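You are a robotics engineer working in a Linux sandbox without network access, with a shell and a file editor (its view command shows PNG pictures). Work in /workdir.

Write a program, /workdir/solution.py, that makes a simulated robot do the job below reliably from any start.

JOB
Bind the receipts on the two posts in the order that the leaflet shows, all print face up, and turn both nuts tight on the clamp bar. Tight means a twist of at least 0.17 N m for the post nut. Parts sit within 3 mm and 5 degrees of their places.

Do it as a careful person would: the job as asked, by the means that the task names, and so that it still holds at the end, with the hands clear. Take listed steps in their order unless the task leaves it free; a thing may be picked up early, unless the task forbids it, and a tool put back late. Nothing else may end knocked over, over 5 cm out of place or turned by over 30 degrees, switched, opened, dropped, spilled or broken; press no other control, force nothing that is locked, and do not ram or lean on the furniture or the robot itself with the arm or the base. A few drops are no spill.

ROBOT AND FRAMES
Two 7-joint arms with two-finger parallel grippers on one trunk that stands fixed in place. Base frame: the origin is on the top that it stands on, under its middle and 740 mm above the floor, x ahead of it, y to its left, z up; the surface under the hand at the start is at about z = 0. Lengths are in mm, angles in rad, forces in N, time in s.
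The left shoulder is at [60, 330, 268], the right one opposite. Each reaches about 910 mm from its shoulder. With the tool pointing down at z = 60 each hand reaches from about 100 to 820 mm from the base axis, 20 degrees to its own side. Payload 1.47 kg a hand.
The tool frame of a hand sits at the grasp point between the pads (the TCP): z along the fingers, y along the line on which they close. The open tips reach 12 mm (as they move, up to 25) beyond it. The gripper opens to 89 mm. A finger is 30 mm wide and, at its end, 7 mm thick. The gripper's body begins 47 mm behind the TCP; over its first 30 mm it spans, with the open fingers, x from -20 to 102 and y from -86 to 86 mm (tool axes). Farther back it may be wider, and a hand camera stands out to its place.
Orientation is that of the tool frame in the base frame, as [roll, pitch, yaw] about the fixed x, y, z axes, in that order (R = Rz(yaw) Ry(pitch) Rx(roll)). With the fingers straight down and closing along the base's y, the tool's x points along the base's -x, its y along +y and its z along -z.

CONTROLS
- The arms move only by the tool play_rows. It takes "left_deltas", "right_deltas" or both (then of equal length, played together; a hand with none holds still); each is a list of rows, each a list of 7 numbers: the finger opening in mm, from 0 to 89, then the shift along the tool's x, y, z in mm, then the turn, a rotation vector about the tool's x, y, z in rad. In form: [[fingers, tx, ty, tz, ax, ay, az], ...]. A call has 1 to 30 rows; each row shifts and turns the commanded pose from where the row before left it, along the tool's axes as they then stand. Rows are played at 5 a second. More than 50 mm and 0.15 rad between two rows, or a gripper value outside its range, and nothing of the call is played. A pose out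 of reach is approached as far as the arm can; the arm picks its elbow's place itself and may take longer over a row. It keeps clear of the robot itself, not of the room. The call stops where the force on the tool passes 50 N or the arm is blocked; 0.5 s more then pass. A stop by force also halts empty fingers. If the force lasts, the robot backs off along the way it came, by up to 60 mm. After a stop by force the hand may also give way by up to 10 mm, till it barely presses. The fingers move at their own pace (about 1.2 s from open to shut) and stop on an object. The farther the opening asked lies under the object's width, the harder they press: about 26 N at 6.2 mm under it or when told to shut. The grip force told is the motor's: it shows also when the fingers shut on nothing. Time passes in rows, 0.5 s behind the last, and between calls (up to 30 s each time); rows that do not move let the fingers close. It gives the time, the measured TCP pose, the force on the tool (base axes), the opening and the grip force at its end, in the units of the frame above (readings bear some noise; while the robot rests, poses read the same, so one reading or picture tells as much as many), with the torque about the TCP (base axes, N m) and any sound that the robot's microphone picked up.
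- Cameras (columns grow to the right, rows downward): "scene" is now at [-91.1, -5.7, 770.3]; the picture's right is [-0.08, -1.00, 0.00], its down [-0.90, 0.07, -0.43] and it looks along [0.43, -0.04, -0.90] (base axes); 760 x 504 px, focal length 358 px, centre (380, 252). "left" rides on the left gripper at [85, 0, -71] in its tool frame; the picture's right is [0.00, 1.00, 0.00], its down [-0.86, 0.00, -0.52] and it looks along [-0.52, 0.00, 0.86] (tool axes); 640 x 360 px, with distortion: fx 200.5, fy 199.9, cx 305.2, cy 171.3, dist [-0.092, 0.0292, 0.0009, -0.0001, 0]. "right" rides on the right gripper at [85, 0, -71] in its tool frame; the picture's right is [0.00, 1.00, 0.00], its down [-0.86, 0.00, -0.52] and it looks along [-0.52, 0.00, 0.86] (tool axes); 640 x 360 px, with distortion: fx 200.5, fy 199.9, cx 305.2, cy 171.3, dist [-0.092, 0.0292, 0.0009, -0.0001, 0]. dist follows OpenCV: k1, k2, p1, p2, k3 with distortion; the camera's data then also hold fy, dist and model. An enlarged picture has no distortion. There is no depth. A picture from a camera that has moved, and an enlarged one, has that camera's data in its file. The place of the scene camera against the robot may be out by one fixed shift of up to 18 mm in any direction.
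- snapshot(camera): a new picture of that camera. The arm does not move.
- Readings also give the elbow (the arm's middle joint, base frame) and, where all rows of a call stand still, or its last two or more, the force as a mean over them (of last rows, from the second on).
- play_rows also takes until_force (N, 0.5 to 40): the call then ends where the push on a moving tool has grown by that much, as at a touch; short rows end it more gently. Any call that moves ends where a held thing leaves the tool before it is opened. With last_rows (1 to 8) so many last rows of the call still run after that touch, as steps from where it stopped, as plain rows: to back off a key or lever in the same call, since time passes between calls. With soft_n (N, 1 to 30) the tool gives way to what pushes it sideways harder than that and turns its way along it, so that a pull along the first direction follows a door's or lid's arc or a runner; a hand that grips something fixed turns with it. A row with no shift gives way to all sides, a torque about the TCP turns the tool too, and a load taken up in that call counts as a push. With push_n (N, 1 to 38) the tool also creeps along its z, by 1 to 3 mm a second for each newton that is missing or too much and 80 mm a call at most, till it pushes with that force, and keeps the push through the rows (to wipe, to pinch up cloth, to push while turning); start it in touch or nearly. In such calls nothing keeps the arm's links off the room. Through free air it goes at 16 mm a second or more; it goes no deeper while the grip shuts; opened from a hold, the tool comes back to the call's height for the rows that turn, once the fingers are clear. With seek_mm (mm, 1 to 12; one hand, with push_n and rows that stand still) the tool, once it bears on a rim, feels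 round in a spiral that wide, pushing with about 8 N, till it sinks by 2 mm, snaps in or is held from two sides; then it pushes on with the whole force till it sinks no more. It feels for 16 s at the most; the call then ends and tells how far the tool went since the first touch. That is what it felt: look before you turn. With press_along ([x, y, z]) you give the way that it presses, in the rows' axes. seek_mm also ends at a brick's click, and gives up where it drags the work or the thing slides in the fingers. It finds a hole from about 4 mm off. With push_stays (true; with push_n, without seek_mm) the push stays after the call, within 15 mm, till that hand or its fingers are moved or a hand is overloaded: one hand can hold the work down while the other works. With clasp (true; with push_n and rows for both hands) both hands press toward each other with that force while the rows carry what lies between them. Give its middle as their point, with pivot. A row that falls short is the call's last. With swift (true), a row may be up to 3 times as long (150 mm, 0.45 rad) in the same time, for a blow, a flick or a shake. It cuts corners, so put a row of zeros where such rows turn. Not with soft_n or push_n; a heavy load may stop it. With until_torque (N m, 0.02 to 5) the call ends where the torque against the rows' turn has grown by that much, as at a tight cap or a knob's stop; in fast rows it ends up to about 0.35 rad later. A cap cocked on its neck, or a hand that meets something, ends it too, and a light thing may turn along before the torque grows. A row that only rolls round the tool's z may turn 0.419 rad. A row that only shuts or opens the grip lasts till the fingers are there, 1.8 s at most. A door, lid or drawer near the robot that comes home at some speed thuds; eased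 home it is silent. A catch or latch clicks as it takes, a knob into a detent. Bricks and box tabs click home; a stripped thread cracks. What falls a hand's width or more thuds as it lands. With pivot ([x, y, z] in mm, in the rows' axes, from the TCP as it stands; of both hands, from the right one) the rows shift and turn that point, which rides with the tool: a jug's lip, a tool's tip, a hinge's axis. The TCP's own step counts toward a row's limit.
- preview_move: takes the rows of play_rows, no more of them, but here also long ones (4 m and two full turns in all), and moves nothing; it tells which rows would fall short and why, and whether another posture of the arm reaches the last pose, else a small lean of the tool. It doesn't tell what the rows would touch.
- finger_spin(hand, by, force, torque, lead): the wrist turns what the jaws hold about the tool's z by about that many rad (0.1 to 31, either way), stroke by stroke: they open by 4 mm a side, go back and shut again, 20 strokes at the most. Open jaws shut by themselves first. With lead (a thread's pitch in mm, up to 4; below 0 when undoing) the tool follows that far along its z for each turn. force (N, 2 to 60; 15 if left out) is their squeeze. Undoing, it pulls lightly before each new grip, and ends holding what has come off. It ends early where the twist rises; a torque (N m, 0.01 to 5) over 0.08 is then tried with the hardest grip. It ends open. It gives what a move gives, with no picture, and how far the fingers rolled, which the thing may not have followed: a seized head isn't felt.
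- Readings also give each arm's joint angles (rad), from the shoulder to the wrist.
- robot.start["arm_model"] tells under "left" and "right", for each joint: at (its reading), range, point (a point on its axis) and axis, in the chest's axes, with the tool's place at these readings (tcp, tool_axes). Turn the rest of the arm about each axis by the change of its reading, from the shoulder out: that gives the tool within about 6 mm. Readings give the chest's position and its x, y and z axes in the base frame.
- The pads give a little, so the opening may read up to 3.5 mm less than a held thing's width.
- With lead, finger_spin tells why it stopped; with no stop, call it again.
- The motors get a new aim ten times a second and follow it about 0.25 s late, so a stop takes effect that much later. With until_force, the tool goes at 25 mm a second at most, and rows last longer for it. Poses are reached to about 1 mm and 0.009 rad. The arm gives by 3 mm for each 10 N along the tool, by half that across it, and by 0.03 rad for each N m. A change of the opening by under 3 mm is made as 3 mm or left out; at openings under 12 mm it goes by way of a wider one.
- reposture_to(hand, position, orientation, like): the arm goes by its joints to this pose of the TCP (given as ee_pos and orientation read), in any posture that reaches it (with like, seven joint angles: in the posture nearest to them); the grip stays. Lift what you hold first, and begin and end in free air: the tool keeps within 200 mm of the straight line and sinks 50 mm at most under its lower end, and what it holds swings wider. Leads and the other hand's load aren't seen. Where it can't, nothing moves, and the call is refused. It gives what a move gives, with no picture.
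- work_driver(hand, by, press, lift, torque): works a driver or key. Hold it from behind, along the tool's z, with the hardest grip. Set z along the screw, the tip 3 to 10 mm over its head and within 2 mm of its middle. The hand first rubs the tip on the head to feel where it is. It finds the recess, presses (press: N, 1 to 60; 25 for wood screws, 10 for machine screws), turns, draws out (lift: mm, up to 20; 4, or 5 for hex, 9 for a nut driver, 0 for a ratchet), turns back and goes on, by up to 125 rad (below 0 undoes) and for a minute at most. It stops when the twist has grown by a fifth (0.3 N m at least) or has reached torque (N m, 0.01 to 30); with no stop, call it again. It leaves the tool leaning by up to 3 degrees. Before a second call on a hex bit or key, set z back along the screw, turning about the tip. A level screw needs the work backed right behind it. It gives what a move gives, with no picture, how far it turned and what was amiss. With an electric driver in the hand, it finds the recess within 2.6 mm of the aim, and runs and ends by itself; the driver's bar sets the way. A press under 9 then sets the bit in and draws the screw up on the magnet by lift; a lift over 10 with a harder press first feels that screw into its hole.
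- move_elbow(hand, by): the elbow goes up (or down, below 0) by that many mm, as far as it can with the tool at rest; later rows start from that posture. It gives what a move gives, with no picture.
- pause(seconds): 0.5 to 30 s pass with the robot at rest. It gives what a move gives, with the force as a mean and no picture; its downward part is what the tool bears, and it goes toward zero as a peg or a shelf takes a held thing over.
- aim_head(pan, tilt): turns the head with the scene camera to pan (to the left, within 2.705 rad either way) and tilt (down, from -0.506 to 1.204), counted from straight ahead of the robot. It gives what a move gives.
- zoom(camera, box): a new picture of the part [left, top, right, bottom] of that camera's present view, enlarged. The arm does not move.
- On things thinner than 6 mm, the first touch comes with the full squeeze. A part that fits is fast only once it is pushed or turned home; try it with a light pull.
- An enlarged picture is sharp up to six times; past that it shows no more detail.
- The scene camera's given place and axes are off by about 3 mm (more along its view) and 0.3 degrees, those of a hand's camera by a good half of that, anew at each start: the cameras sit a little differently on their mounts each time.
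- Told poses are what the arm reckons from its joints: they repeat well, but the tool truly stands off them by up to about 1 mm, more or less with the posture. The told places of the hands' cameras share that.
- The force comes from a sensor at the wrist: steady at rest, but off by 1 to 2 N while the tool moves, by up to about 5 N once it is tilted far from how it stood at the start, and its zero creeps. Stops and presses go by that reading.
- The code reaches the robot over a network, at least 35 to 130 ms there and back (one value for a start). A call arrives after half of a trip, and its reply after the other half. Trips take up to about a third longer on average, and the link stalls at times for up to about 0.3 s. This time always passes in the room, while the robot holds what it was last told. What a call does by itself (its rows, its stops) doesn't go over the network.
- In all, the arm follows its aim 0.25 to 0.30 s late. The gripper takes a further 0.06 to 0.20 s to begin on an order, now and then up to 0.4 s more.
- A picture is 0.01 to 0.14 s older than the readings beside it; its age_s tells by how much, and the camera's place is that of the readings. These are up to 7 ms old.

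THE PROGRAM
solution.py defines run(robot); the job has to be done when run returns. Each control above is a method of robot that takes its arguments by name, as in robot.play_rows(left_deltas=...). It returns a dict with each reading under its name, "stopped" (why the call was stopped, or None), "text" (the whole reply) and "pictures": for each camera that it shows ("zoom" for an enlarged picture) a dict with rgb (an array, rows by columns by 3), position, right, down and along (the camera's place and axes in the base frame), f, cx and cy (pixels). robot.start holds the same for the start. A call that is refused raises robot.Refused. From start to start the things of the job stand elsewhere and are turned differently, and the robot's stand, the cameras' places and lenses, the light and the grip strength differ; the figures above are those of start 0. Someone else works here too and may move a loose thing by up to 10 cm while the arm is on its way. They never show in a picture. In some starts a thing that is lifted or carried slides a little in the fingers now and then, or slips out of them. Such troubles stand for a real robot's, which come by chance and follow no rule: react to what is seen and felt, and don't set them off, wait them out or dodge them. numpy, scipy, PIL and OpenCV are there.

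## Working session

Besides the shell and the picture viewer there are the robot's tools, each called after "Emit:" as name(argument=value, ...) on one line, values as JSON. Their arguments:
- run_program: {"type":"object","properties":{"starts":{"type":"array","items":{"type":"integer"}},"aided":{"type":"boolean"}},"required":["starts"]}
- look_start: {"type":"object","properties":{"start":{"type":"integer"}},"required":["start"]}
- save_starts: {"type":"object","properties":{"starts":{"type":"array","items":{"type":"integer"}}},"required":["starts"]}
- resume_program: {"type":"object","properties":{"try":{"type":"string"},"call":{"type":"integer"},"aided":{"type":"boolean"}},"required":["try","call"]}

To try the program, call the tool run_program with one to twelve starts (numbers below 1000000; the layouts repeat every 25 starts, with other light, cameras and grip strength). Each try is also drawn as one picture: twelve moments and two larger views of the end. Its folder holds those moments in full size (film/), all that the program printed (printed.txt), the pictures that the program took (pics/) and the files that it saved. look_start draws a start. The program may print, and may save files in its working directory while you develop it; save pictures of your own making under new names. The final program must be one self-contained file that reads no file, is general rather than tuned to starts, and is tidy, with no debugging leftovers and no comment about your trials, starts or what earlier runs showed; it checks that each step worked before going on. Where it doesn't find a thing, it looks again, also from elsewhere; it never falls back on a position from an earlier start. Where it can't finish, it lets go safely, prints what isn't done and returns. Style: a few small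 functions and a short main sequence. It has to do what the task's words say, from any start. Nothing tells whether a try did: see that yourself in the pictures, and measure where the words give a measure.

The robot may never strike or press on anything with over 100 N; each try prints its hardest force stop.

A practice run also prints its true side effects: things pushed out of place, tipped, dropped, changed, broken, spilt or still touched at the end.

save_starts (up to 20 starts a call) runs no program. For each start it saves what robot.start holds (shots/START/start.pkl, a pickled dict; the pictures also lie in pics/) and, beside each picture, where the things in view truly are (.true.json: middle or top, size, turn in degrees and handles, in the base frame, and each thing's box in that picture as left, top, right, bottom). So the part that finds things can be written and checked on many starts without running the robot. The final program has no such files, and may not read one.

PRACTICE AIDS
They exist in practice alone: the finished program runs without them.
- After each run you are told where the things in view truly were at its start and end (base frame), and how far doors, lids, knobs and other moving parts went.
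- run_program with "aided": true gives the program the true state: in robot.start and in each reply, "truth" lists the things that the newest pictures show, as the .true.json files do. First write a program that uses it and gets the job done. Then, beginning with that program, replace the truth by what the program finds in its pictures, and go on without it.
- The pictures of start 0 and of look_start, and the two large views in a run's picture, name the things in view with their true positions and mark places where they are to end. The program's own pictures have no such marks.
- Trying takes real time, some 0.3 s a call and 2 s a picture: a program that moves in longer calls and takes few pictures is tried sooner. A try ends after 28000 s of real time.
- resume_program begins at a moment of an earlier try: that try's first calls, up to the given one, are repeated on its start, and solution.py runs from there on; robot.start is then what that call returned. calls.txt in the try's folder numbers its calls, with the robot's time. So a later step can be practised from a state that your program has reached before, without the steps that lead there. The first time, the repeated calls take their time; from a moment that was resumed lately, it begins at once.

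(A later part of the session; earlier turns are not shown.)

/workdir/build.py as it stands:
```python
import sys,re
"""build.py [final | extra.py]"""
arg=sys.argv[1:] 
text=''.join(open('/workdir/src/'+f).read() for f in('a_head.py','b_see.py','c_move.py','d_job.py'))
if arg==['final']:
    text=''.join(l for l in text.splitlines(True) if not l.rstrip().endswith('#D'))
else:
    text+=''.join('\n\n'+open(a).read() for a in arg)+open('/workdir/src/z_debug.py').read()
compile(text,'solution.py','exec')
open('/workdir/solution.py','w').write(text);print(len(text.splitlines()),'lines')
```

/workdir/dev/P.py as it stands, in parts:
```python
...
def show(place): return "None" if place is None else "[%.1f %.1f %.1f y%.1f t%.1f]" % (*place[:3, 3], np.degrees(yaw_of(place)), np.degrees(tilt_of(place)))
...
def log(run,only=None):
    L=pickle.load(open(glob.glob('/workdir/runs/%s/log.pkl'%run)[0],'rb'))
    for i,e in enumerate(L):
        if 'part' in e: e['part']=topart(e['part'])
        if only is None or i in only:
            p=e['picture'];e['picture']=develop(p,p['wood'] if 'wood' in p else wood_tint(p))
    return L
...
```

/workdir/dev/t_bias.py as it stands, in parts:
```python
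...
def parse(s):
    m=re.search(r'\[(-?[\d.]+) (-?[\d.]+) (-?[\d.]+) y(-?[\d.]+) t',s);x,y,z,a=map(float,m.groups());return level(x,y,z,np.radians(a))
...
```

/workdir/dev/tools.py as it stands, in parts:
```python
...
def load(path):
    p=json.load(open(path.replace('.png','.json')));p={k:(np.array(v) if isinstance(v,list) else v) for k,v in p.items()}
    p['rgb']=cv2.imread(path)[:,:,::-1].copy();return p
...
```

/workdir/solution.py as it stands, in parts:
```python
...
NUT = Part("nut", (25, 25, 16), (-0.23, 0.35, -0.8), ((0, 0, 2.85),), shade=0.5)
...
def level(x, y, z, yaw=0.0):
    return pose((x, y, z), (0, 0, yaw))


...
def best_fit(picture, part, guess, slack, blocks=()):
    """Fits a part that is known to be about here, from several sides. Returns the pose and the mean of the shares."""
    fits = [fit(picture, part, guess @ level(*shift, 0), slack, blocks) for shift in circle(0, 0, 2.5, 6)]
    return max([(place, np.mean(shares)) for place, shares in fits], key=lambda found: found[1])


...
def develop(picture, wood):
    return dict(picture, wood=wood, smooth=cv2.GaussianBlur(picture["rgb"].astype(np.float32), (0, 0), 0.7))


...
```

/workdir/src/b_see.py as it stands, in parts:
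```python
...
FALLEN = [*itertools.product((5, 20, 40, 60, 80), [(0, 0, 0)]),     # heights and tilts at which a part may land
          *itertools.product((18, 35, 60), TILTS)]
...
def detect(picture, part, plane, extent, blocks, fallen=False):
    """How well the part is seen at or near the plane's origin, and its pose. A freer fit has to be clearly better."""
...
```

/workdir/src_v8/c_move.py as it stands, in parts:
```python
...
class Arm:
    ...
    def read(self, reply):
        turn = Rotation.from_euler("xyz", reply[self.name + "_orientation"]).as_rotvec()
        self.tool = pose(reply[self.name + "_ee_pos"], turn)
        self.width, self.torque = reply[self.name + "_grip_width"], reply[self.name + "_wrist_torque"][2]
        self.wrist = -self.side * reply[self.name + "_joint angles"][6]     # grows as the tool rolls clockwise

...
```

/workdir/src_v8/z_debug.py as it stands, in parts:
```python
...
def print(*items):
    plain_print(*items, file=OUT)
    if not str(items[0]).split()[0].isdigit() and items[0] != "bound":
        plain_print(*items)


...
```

```bash
cd /workdir; grep -v -E "posts \[|examine blue|survey|spots|lies at" runs/062_start322/notes.txt | cut -c1-170
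```

```text
 509 #7 examine purple divider flat 0.76 [330.7 7.2 64.7 y-80.3 t0.0] [] 0
 509 #10 examine purple divider flat 0.73 [334.9 10.1 59.8 y-80.3 t0.0] [] 3
 509 #10 on posts purple divider [-23.6 -37.6 -4.4 y0.2 t0.0]
 515 #14 examine purple divider flat 0.50 None ['0.50 [357.2 43.4 9.0 y97.7 t24.0]'] 5
 515 #15 examine purple divider flat 0.50 None ['0.45 [363.5 17.6 17.7 y-80.3 t60.7]'] 6
 515 #16 examine purple divider flat 0.50 None ['0.45 [332.4 62.6 58.6 y85.7 t20.8]'] 7
 515 #17 examine purple divider flat 0.50 None ['0.50 [359.1 43.4 5.7 y97.7 t23.8]'] 8
 515 #19 examine purple divider flat 0.50 None ['0.50 [358.2 43.3 7.3 y97.8 t23.9]'] 10
 515 #20 examine purple divider flat 0.50 None ['0.45 [353.9 18.1 33.1 y-79.1 t63.0]'] 11
 515 #21 examine purple divider flat 0.50 None ['0.45 [331.7 62.4 59.8 y85.3 t21.2]'] 12
 515 #22 examine purple divider flat 0.50 None ['0.43 [324.4 42.4 62.9 y100.1 t27.6]'] 13
 607 #25 resync [-1.8 -0.5 -0.6 y0.1 t0.1]
 607 #27 examine purple divider flat 0.75 [377.0 51.6 -8.2 y99.6 t0.0] [] 16
 607 #28 examine purple divider flat 0.75 [377.0 51.8 -8.2 y99.6 t0.0] [] 17
 607 #29 examine purple divider flat 0.74 [377.0 51.3 -8.2 y99.6 t0.0] [] 18
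 607 #30 examine purple divider flat 0.75 [377.1 51.2 -8.1 y99.6 t0.0] [] 19
 636 #33 examine purple divider flat 0.89 [378.1 43.9 8.2 y99.4 t14.8] [] 20
 642 #39 choose left [ 5.76 14.    0.25] 1.68
 652 #42   ! left [388.8 40.6 37.3 y-29.9 t14.2] w 0.00 F [-0.4, -0.3, 0.5] stopped in row 19 (left hand): the force on the tool changed by as much as was asked; the  []
 652 #42 drag purple divider [378.1 43.9 8.2 y99.4 t14.8] [34.52  5.77] short 0.21
 656 #44 dragged [422.4 45.4 37.2 y-30.0 t14.1]
Setback: the purple divider had to be put right first
 671 #57 examine purple divider flat 0.74 [376.7 22.6 46.5 y-80.8 t0.1] [] 27
 671 #60 examine purple divider flat 0.75 [376.9 22.5 46.3 y-80.8 t0.1] [] 30
 671 #60 on posts purple divider [-18.3 -79.9 -16.9 y-0.3 t0.0]
 678 #64 examine purple divider flat 0.61 [404.1 48.1 -2.4 y99.1 t12.6] [] 32
 694 #67 examine purple divider flat 0.92 [410.4 48.5 8.3 y99.8 t14.5] [] 33
 700 #73 choose left [ 5.76 14.    0.25] 1.60
 710 #76   ! left [395.1 92.5 32.8 y-29.8 t14.3] w 0.00 F [0.4, 0.3, 0.1] stopped in row 19 (left hand): the force on the tool changed by as much as was asked; the  []
 710 #76 drag purple divider [410.4 48.5 8.3 y99.8 t14.5] [-11.64  33.01] short 0.04
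 713 #78 dragged [385.3 124.3 31.2 y-29.8 t14.6]
Setback: the purple divider had to be put right first
 728 #91 examine purple divider flat 0.68 [370.4 69.8 48.1 y106.1 t0.1] [] 40
 728 #94 examine purple divider flat 0.69 [370.5 69.8 48.1 y106.2 t0.0] [] 43
 728 #94 on posts purple divider [29.1 -81.0 -14.4 y6.7 t0.0]
 735 #98 examine purple divider flat 0.58 [364.8 75.5 58.0 y107.4 t2.6] [] 45
 750 #101 examine purple divider flat 0.55 [385.3 47.7 58.1 y107.8 t9.7] [] 46
 750 #103 choose left [3.14 0.   0.25] 1.14
 763 #105 examine purple divider flat 0.59 [409.2 78.8 24.0 y106.1 t28.1] [] 47
 773 #109 choose right [  3.14 -25.     0.65] 5.90
 779 #110 resync [-1.0 4.3 1.3 y-0.5 t0.1]
 779 #111 examine purple divider flat 0.92 [410.3 79.1 8.6 y106.5 t16.0] [] 48
 788 #116 choose left [0.   0.   0.25] 1.40
 792 #118 examine purple divider flat 1.00 [410.4 80.2 8.6 y106.4 t16.0] [] 49
 799 #121   ! left [407.7 74.8 32.9 y110.6 t21.4] w 64.80 F [-0.1, 0.1, 0.2] stopped in row 7 (left hand): the force on the tool changed by as much as was asked; the c []
 799 #121 take purple divider [407.0 73.5 26.9 y110.4 t21.4] short 7.06 [ 2.37  2.69 -5.01] tips 1.28 width 64.80
 802 #125 choose left [ 3.14 25.    0.25] 2.19
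 808 #127 examine purple divider flat 1.00 [410.1 80.1 7.5 y106.3 t16.0] [] 50
 819 #133 take purple divider [409.4 59.5 30.0 y-77.7 t21.2] short 0 [ 0.84  0.21 -2.39] tips 0.83 width 48.00
 827 #140 choose left [ 5.76 14.    0.25] 1.76
 838 #143 drag purple divider [385.3 47.7 58.1 y107.8 t9.7] [34.52  5.76] short -15.18
 841 #145 dragged [451.8 23.8 49.7 y-30.2 t14.2]
Setback: the purple divider had to be put right first
 857 #158 examine purple divider flat 0.71 [370.4 69.7 49.3 y-72.3 t0.1] [] 56
 857 #161 examine purple divider flat 0.69 [370.7 69.7 49.1 y-72.2 t0.0] [] 59
 857 #161 on posts purple divider [30.3 -82.3 -15.7 y8.3 t0.0]
 864 #165 examine purple divider flat 0.59 [367.6 75.9 57.5 y108.8 t2.6] [] 61
 881 #168 examine purple divider flat 0.50 None ['0.50 [390.9 50.1 55.3 y109.5 t8.8]'] 62
 897 #172 examine purple divider flat 0.59 [407.2 79.6 -2.3 y107.5 t12.7] [] 64
 897 #173 examine purple divider flat 0.59 [407.2 79.6 -2.3 y107.5 t12.8] [] 65
 897 #174 examine purple divider flat 0.59 [403.9 78.8 3.0 y109.0 t11.6] [] 66
 897 #175 examine purple divider flat 0.61 [406.4 79.4 -1.0 y107.8 t12.5] [] 67
 950 #178 examine purple divider flat 0.86 [413.5 80.5 8.3 y108.3 t14.7] [] 68
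 950 #180 choose left [  3.14 -25.     0.25] 2.11
 953 #182 examine purple divider flat 1.00 [412.3 80.0 7.7 y107.9 t14.8] [] 69
 961 #185   ! left [399.0 106.5 31.0 y-75.7 t20.0] w 65.60 F [-1.0, 1.0, 6.4] stopped in row 6 (left hand): the force on the tool changed by as much as was asked; the c [
 963 #187   ! left [395.4 107.6 32.4 y-76.1 t20.5] w 45.60 F [-1.3, -0.5, 0.7] stopped in row 1 (left hand): the held thing left the tool; the commanded pose is now the  
 963 #187 take purple divider [397.2 107.0 30.6 y-75.8 t20.2] short 1.80 [-0.56  1.06 -2.35] tips 1.15 width 45.60
 966 #191 choose left [3.14 0.   0.25] 2.65
 968 #193 examine purple divider flat 0.96 [411.2 81.0 6.8 y99.3 t14.7] [] 70
 980 #199 take purple divider [404.7 84.5 29.8 y-84.3 t18.6] short 0 [ 1.02 -1.94 -3.33] tips 2.85 width 46.40
 984 #203 choose left [  3.14 -25.     0.25] 3.63
 986 #205 examine purple divider flat 0.98 [409.7 79.0 7.5 y100.5 t14.7] [] 71
 994 #208   ! left [400.1 106.8 30.9 y-83.2 t18.8] w 64.80 F [-0.7, 0.2, 1.2] stopped in row 6 (left hand): the force on the tool changed by as much as was asked; the c [
 998 #212 take purple divider [398.4 107.0 31.4 y-83.1 t18.9] short 1.08 [ 0.73 -0.37 -1.74] tips 2.53 width 48.00
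1001 #216 choose left [ 3.14 25.    0.25] 3.70
1002 #218 examine purple divider flat 0.96 [409.2 79.4 6.3 y100.5 t14.7] [] 72
1016 #226 take purple divider [407.1 58.3 28.3 y-83.2 t18.9] short 0 [ 0.74  3.12 -3.31] tips 0.27 width 49.20
1025 #233 choose left [ 5.76 14.    0.25] 1.57
1035 #236   ! left [411.1 126.4 34.3 y-29.9 t14.1] w 0.00 F [-0.2, -0.3, 0.8] stopped in row 20 (left hand): the force on the tool changed by as much as was asked; the  [
1035 #236 drag purple divider [413.5 80.5 8.3 y108.3 t14.7] [-9.91 33.57] short -3.63
1039 #238 dragged [401.1 159.4 27.0 y-30.0 t14.4]
Setback: the purple divider had to be put right first
1055 #251 examine purple divider flat 0.71 [367.4 69.2 49.0 y103.6 t0.1] [] 78
1055 #254 examine purple divider flat 0.71 [367.4 69.1 49.0 y103.8 t0.0] [] 81
1055 #254 on posts purple divider [27.6 -79.2 -13.6 y3.7 t0.0]
1062 #258 examine purple divider flat 0.61 [403.1 79.1 -2.5 y103.6 t11.3] [] 83
1078 #261 examine purple divider flat 0.88 [409.0 80.3 8.1 y103.7 t12.3] [] 84
1078 #263 choose left [3.14 0.   0.25] 4.15
1092 #265 examine purple divider flat 1.00 [408.8 80.1 7.4 y103.7 t12.3] [] 85
1099 #268   ! left [404.2 83.2 30.3 y-79.7 t19.3] w 64.80 F [-0.6, -0.4, 0.4] stopped in row 6 (left hand): the force on the tool changed by as much as was asked; the c [
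1105 #273   ! left [402.5 84.0 33.0 y-79.5 t19.1] w 48.40 F [-0.1, -0.6, 2.8] stopped in row 1 (left hand): the held thing left the tool; the commanded pose is now the  [
1105 #273 take purple divider [402.6 84.3 30.3 y-79.5 t19.1] short 1.35 [ 0.96 -0.44 -2.46] tips 2.68 width 48.40
1107 #277 choose left [  3.14 -25.     0.25] 5.11
1109 #279 examine purple divider flat 1.00 [405.3 78.1 6.8 y103.7 t12.4] [] 86
1117 #282   ! left [394.8 105.6 30.4 y-79.6 t19.2] w 64.40 F [-0.9, -0.4, 0.0] stopped in row 6 (left hand): the force on the tool changed by as much as was asked; the c 
1121 #285 take purple divider [393.2 106.7 29.5 y-79.5 t19.2] short 2.24 [ 0.24 -0.61 -3.48] tips 2.57 width 48.00
1124 #289 choose left [ 3.14 25.    0.25] 5.19
1126 #291 examine purple divider flat 1.00 [403.4 77.6 6.9 y105.2 t12.4] [] 87
1133 #294   ! left [404.6 56.7 30.4 y-78.1 t19.3] w 64.80 F [-0.6, 0.0, 0.9] stopped in row 6 (left hand): the force on the tool changed by as much as was asked; the c []
1136 #297 take purple divider [403.6 57.7 30.1 y-78.0 t19.4] short 1.89 [ 0.46 -0.54 -1.99] tips 1.76 width 48.00
1140 #301 choose left [0.   0.   0.25] 5.89
1145 #303 examine purple divider flat 0.99 [407.5 77.8 7.0 y109.1 t12.3] [] 88
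1153 #306   ! left [405.3 72.8 30.3 y112.0 t17.6] w 64.80 F [-0.8, -0.5, 0.6] stopped in row 7 (left hand): the force on the tool changed by as much as was asked; the c [
1156 #308 take purple divider [404.4 71.6 30.2 y112.1 t17.6] short 1.73 [-0.49 -0.03 -3.5 ] tips 3.36 width 48.00
1164 #315 choose left [ 5.76 14.    0.25] 1.55
1173 #318   ! left [399.3 123.9 33.3 y-29.8 t14.4] w 0.00 F [-1.3, -0.9, 1.2] stopped in row 19 (left hand): the force on the tool changed by as much as was asked; the  [
1173 #318 drag purple divider [409.0 80.3 8.1 y103.7 t12.3] [-9.34 33.73] short -1.23
1177 #320 dragged [390.7 157.5 28.9 y-29.8 t14.5]
Setback: the purple divider had to be put right first
1192 #333 examine purple divider flat 0.50 None ['0.93 [293.8 27.5 61.5 y100.7 t1.0]'] 94
1192 #336 examine purple divider flat 0.50 None ['0.93 [293.8 27.5 61.5 y100.7 t1.0]'] 97
1198 #340 examine purple divider flat 0.59 [348.2 100.9 54.6 y109.1 t5.1] [] 99
1214 #343 examine purple divider flat 0.50 [401.2 118.2 29.5 y106.7 t52.5] [] 100
1214 #345 choose left [3.14 0.   0.65] 5.84
1229 #347 examine purple divider flat 0.50 None ['0.59 [381.8 103.9 -0.4 y111.1 t63.6]'] 101
1240 #351 examine purple divider flat 0.55 [333.2 98.5 78.4 y108.8 t7.1] [] 103
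1240 #352 examine purple divider flat 0.59 [347.9 100.8 55.1 y108.7 t4.8] [] 104
1240 #353 examine purple divider flat 0.59 [347.3 100.5 57.2 y109.0 t6.5] [] 105
1240 #354 examine purple divider flat 0.65 [361.4 101.6 34.9 y116.7 t14.3] [] 106
1290 #357 examine purple divider flat 0.50 None ['0.51 [424.4 83.0 67.8 y-73.9 t1.3]'] 107
1304 #360 examine purple divider flat 0.50 None ['0.62 [399.8 123.3 30.2 y106.7 t52.6]'] 108
1317 #363 examine purple divider flat 0.51 [406.7 115.1 45.7 y106.5 t58.0] [] 109
1333 #369 choose left [ 5.76 14.    0.25] 1.51
1343 #372 drag purple divider [406.7 115.1 45.7 y106.5 t58.0] [-12.27  32.78] short -14.93
1347 #374 dragged [385.7 190.0 46.1 y-30.0 t14.2]
Setback: the purple divider had to be put right first
1362 #387 examine purple divider flat 0.50 None ['0.93 [293.5 27.3 62.1 y100.7 t1.1]'] 116
1362 #390 examine purple divider flat 0.50 None ['0.92 [293.8 27.4 61.9 y100.7 t1.0]'] 119
1369 #394 examine purple divider flat 0.59 [348.2 100.9 54.6 y109.1 t5.1] [] 121
1384 #397 examine purple divider flat 0.50 None ['0.58 [418.7 86.3 55.3 y-73.3 t61.9]'] 122
1400 #401 examine purple divider flat 0.55 [387.3 106.4 -5.9 y107.1 t1.8] [] 124
1400 #402 examine purple divider flat 0.59 [347.9 100.7 55.2 y108.7 t4.8] [] 125
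1400 #403 examine purple divider flat 0.58 [346.8 100.4 57.9 y109.1 t6.7] [] 126
1400 #404 examine purple divider flat 0.59 [360.7 101.7 36.0 y116.3 t13.8] [] 127
1450 #407 examine purple divider flat 0.69 [393.8 107.0 5.9 y106.6 t0.1] [] 128
1450 #409 choose left [3.14 0.   0.25] 1.08
1464 #411 examine purple divider flat 0.88 [393.8 107.1 2.0 y106.6 t0.1] [] 129
1474 #416 take purple divider [392.2 112.4 25.5 y-73.4 t14.3] short 0 [-0.13  0.02  0.28] tips 0.15 width 54.80
1478 #422 in hand [0.92 1.  ] [0.3 1.1 1.1 y-0.3 t3.4] 130
1478 #425 pinpoint binder back [ 0.11 -0.1   0.  ] 0.78 133
1478 #426 pinpoint binder back [-0.03 -0.17  0.  ] 0.75 134
1478 #426 pinpointed binder back 1.0018 [0.1 0.1 -0.3 y-0.1 t0.0]
1482 #428 in hand [0.93 1.  ] [0.4 -0.2 0.1 y-0.2 t0.3] 135
1482 #429 pinpoint purple divider [-0.03  0.11  0.  ] 0.84 136
1482 #430 pinpoint purple divider [0.18 0.11 0.  ] 0.84 137
1482 #430 pinpointed purple divider 0.9974 [-0.1 0.1 0.3 y0.0 t0.0]
1487 #435 sink [0.38 0.64 0.08 0.38 0.54]
1487 #435 engage: left -0.39
1487 #436 in hand [0.94 0.56] [-0.1 -0.1 -0.4 y-0.1 t0.1] 138
1491 #440 sink [0.08 0.13 0.19 0.03]
1491 #440 lower: left 0.11
1495 #445 examine purple divider flat 1.00 [293.6 27.8 63.4 y100.2 t0.1] [] 139
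stack 8
end: robot time 1502, calls 450, cpu 485
```

View /workdir/runs/062_start322/film.png

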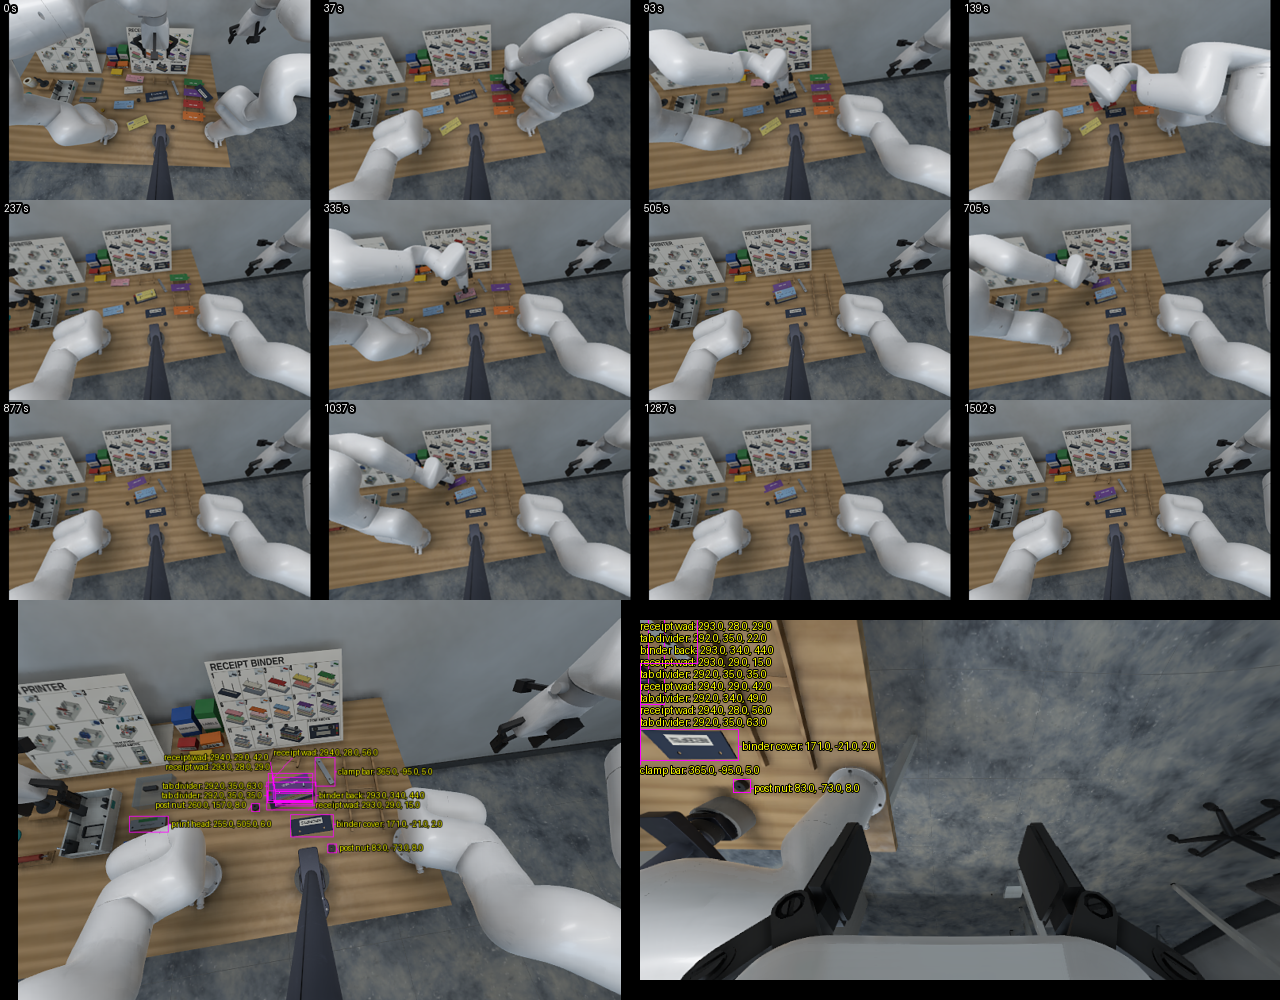

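```bash
cd /workdir && cat > dev/tilted.py <<'E'
import re,glob
for f in sorted(glob.glob('/workdir/runs/04[89]_*/notes.txt')+glob.glob('/workdir/runs/05[0-2]_*/notes.txt')+glob.glob('/workdir/runs/061_*/notes.txt')):
    L=open(f).read().splitlines();last=None;fell=False
    for i,l in enumerate(L):
        if l.startswith('Setback'): fell=True
        m=re.search(r'examine (\w+ divider|cover) (flat|face down) [\d.]+ \[(\S+) (\S+) (\S+) y(\S+) t([\d.]+)\]',l)
        if m: last=m
        m=re.search(r'take (\w+ divider|cover) .*short (\S+) .*width ([\d.]+)',l)
        if m and last and (float(last.group(7))>4 or (fell and float(last.group(5))<6 and 'divider' in m.group(1))):
            print(f.split('/')[-2],l[:11],m.group(1),last.group(2),'z',last.group(5),'tilt',last.group(7),'short',m.group(2),'width',m.group(3),'OK' if abs(float(m.group(3))-(57 if m.group(1)=='cover' else 55))<2.5 else '--')
E
python dev/tilted.py
```

```text
048_start102  522 #405 t purple divider flat z 65.4 tilt 13.0 short -3.18 width 48.70 --
048_start102  552 #419 t purple divider flat z 71.0 tilt 10.3 short -3.16 width 48.40 --
048_start102  594 #442 t purple divider flat z 64.2 tilt 12.0 short -3.53 width 48.70 --
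048_start102  617 #452 t purple divider flat z 61.7 tilt 4.9 short -2.93 width 48.70 --
048_start124  432 #400 t red divider flat z 1.5 tilt 0.0 short -0.07 width 54.80 OK
048_start124  778 #678 t purple divider flat z 67.7 tilt 4.2 short -2.90 width 54.80 OK
048_start125   33 #21 ta cover flat z 10.8 tilt 7.0 short -2.04 width 57.20 OK
048_start125  353 #209 t red divider flat z 22.1 tilt 13.1 short -3.19 width 54.70 OK
048_start125  461 #274 t red divider flat z 1.9 tilt 0.1 short -0.12 width 42.50 --
048_start125  483 #286 t red divider flat z 0.7 tilt 0.0 short -0.07 width 54.40 OK
048_start139 2293 #695 t green divider flat z 67.9 tilt 29.0 short -3.70 width 53.60 OK
048_start139 2463 #737 t green divider flat z 67.8 tilt 26.2 short -3.31 width 54.90 OK
048_start143   33 #25 ta cover flat z 19.4 tilt 14.9 short -3.23 width 50.10 --
048_start143   46 #35 ta cover flat z 19.0 tilt 14.9 short -3.06 width 50.10 --
048_start143   60 #45 ta cover flat z 19.1 tilt 14.9 short -2.90 width 50.10 --
048_start143  177 #79 ta cover flat z 18.7 tilt 15.1 short -3.11 width 50.10 --
048_start143  195 #89 ta cover flat z 18.4 tilt 15.1 short -3.30 width 50.10 --
048_start143  284 #128 t cover flat z 14.2 tilt 5.3 short -2.23 width 50.10 --
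048_start143  297 #138 t cover flat z 14.1 tilt 5.3 short -2.48 width 50.10 --
048_start143  311 #148 t cover flat z 14.6 tilt 5.3 short -2.22 width 50.40 --
048_start143  324 #158 t cover flat z 13.7 tilt 5.3 short -2.26 width 50.10 --
048_start143  390 #189 t cover flat z 15.7 tilt 7.2 short -1.61 width 50.10 --
048_start143  404 #199 t cover flat z 15.6 tilt 7.2 short -2.75 width 50.10 --
048_start143  418 #209 t cover flat z 15.6 tilt 7.2 short -1.94 width 50.10 --
048_start143  431 #219 t cover flat z 15.5 tilt 7.2 short -1.48 width 50.40 --
048_start143  740 #402 t cover flat z 9.1 tilt 7.3 short 1.68 width 50.10 --
048_start146  620 #469 t cover flat z 69.7 tilt 4.5 short -3.51 width 56.80 OK
050_start102  397 #332 t orange divider flat z 12.6 tilt 9.5 short -3.16 width 54.90 OK
051_start211  548 #457 t purple divider flat z 8.8 tilt 6.4 short -3.05 width 55.20 OK
051_start222  197 #157 t red divider face down z 4.8 tilt 0.1 short -3.20 width 54.30 OK
051_start222  255 #203 t red divider face down z 7.8 tilt 5.2 short -2.68 width 54.80 OK
051_start222  312 #249 t red divider face down z 0.6 tilt 0.0 short 0.16 width 54.80 OK
051_start222  363 #289 t red divider flat z 1.3 tilt 0.0 short 1.13 width 54.80 OK
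051_start222  500 #415 t green divider flat z 10.6 tilt 7.9 short 3.26 width 55.10 OK
051_start224  534 #466 t purple divider flat z 67.4 tilt 4.3 short -3.12 width 48.00 --
052_start250   34 #22 ta cover flat z 11.8 tilt 7.1 short -2.64 width 56.90 OK
052_start254   34 #22 ta cover flat z 10.8 tilt 5.8 short -2.18 width 50.40 --
052_start254   50 #33 ta cover flat z 8.0 tilt 9.4 short 1.56 width 56.80 OK
052_start255   34 #22 ta cover flat z 14.9 tilt 8.5 short -3.03 width 56.80 OK
052_start255  522 #440 t purple divider flat z 10.2 tilt 6.5 short -2.68 width 55.10 OK
052_start257  490 #449 t purple divider flat z 8.9 tilt 10.4 short 3.22 width 54.70 OK
052_start267  483 #426 t purple divider flat z 68.4 tilt 5.0 short -2.93 width 48.10 --
052_start268   35 #26 ta cover flat z 12.7 tilt 15.1 short -0.71 width 57.10 OK
052_start271  557 #509 t purple divider flat z 67.8 tilt 4.4 short -2.37 width 48.40 --
052_start271  571 #520 t purple divider flat z 67.8 tilt 4.4 short -2.47 width 48.00 --
052_start271  584 #531 t purple divider flat z 68.3 tilt 4.4 short -2.70 width 48.40 --
052_start271  598 #542 t purple divider flat z 68.1 tilt 4.4 short -2.64 width 48.80 --
061_start319  274 #228 t green divider flat z 4.3 tilt 0.1 short 0 width 48.00 --
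061_start319  289 #239 t green divider flat z 3.7 tilt 0.1 short 0 width 54.80 OK
061_start322  833 #502 t purple divider flat z 7.6 tilt 13.6 short 0 width 54.40 OK
```

```bash
cd /workdir && cat > dev/low.py <<'E'
from P import *
import P as M
I=[5,16,32,45,46,47,62,64,99,100]
L=log('062_start322',I)
base=list(FALLEN)
for name,F in (('low',[(8,(0.25,0,0)),(8,(-0.25,0,0))]),):
    M.FALLEN[:]=F
    for i in I:
        e=L[i];t=time.time()
        part=replace(e['part'],lie='flat',tab=20.6)
        q,T=detect(e['picture'],part,e['place'],(e['extent'],)*2,e['blocks'],True)
        print(name,i,'%.2f'%q,show(T),'was',show(e['found']),'%.1fs'%(time.time()-t))
E
cd dev && python low.py
```

```text
low 5 0.50 None was None 0.6s
low 16 0.52 [377.6 46.2 5.3 y99.6 t15.3] was [377.0 51.6 -8.2 y99.6 t0.0] 0.6s
low 32 0.59 [404.2 48.1 -2.6 y99.1 t12.6] was [404.1 48.1 -2.4 y99.1 t12.6] 0.6s
low 45 0.52 [404.1 79.1 -1.8 y106.3 t12.3] was [364.8 75.5 58.0 y107.4 t2.6] 0.6s
low 46 0.50 None was [385.3 47.7 58.1 y107.8 t9.7] 0.6s
low 47 0.50 None was [409.2 78.8 24.0 y106.1 t28.1] 0.6s
low 62 0.50 None was None 0.5s
low 64 0.59 [407.2 79.6 -2.3 y107.5 t12.7] was [407.2 79.6 -2.3 y107.5 t12.7] 0.5s
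low 99 0.52 [387.5 106.5 -6.3 y107.0 t1.8] was [348.2 100.9 54.6 y109.1 t5.1] 0.5s
low 100 0.50 None was [401.2 118.2 29.5 y106.7 t52.5] 0.5s
```

```bash
cd /workdir && cat > dev/ns4.py <<'E'
from P import *
D=pickle.load(open('/tmp/nutseat.pkl','rb'))
Q=[];off=[]
rng=np.random.default_rng(0)
for r,i,e in D:
    if e['tag']!='examine': continue
    pic=develop(e['picture'],e['picture']['wood'])
    T,q=best_fit(pic,NUT,e['place'],(1,0.003),e['blocks'])
    d=None if e.get('found') is None else np.linalg.norm((T-e['found'])[:2,3])
    T2,q2=best_fit(pic,NUT,e['place']@level(*rng.choice([-1,1],2)*3.5,0),(1,0.003),e['blocks'])
    Q.append((q,r,i,d,q2,np.linalg.norm((T-T2)[:2,3])))
print('not found before:',[(round(float(q),2),r[-3:]) for q,r,i,d,*_ in Q if d is None])
F=[x for x in Q if x[3] is not None]
print(len(F),'quality min %.2f'%min(x[0] for x in F),'xy diff',np.percentile([x[3] for x in F],[50,90,100]))
print('5 mm off: ok',sum(x[4]>0.6 and x[5]<1 for x in F),'wrong but accepted',[(x[1],x[2],round(float(x[4]),2),round(x[5],1)) for x in F if x[4]>0.6 and x[5]>=1])
E
cd dev && python ns4.py; cd .. && python build.py && python -c "import ast;ast.parse(open('solution.py').read());print('ok')"
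```

```text
not found before: [(0.41, '250'), (0.38, '257'), (0.36, '257'), (0.19, '260'), (0.28, '267'), (0.29, '270'), (0.25, '270'), (0.26, '270'), (0.35, '312'), (0.75, '312'), (0.74, '312'), (0.74, '312'), (0.73, '312'), (0.74, '312'), (0.71, '312'), (0.29, '316'), (0.34, '319'), (0.24, '323')]
87 quality min 0.75 xy diff [0.09 0.26 1.68]
5 mm off: ok 87 wrong but accepted []
1639 lines
ok
```

```bash
cd /workdir && rm -rf src_v9 && cp -r src src_v9 && grep -c "def run" solution.py && grep -c "best_fit" solution.py
```

```text
3
3
```

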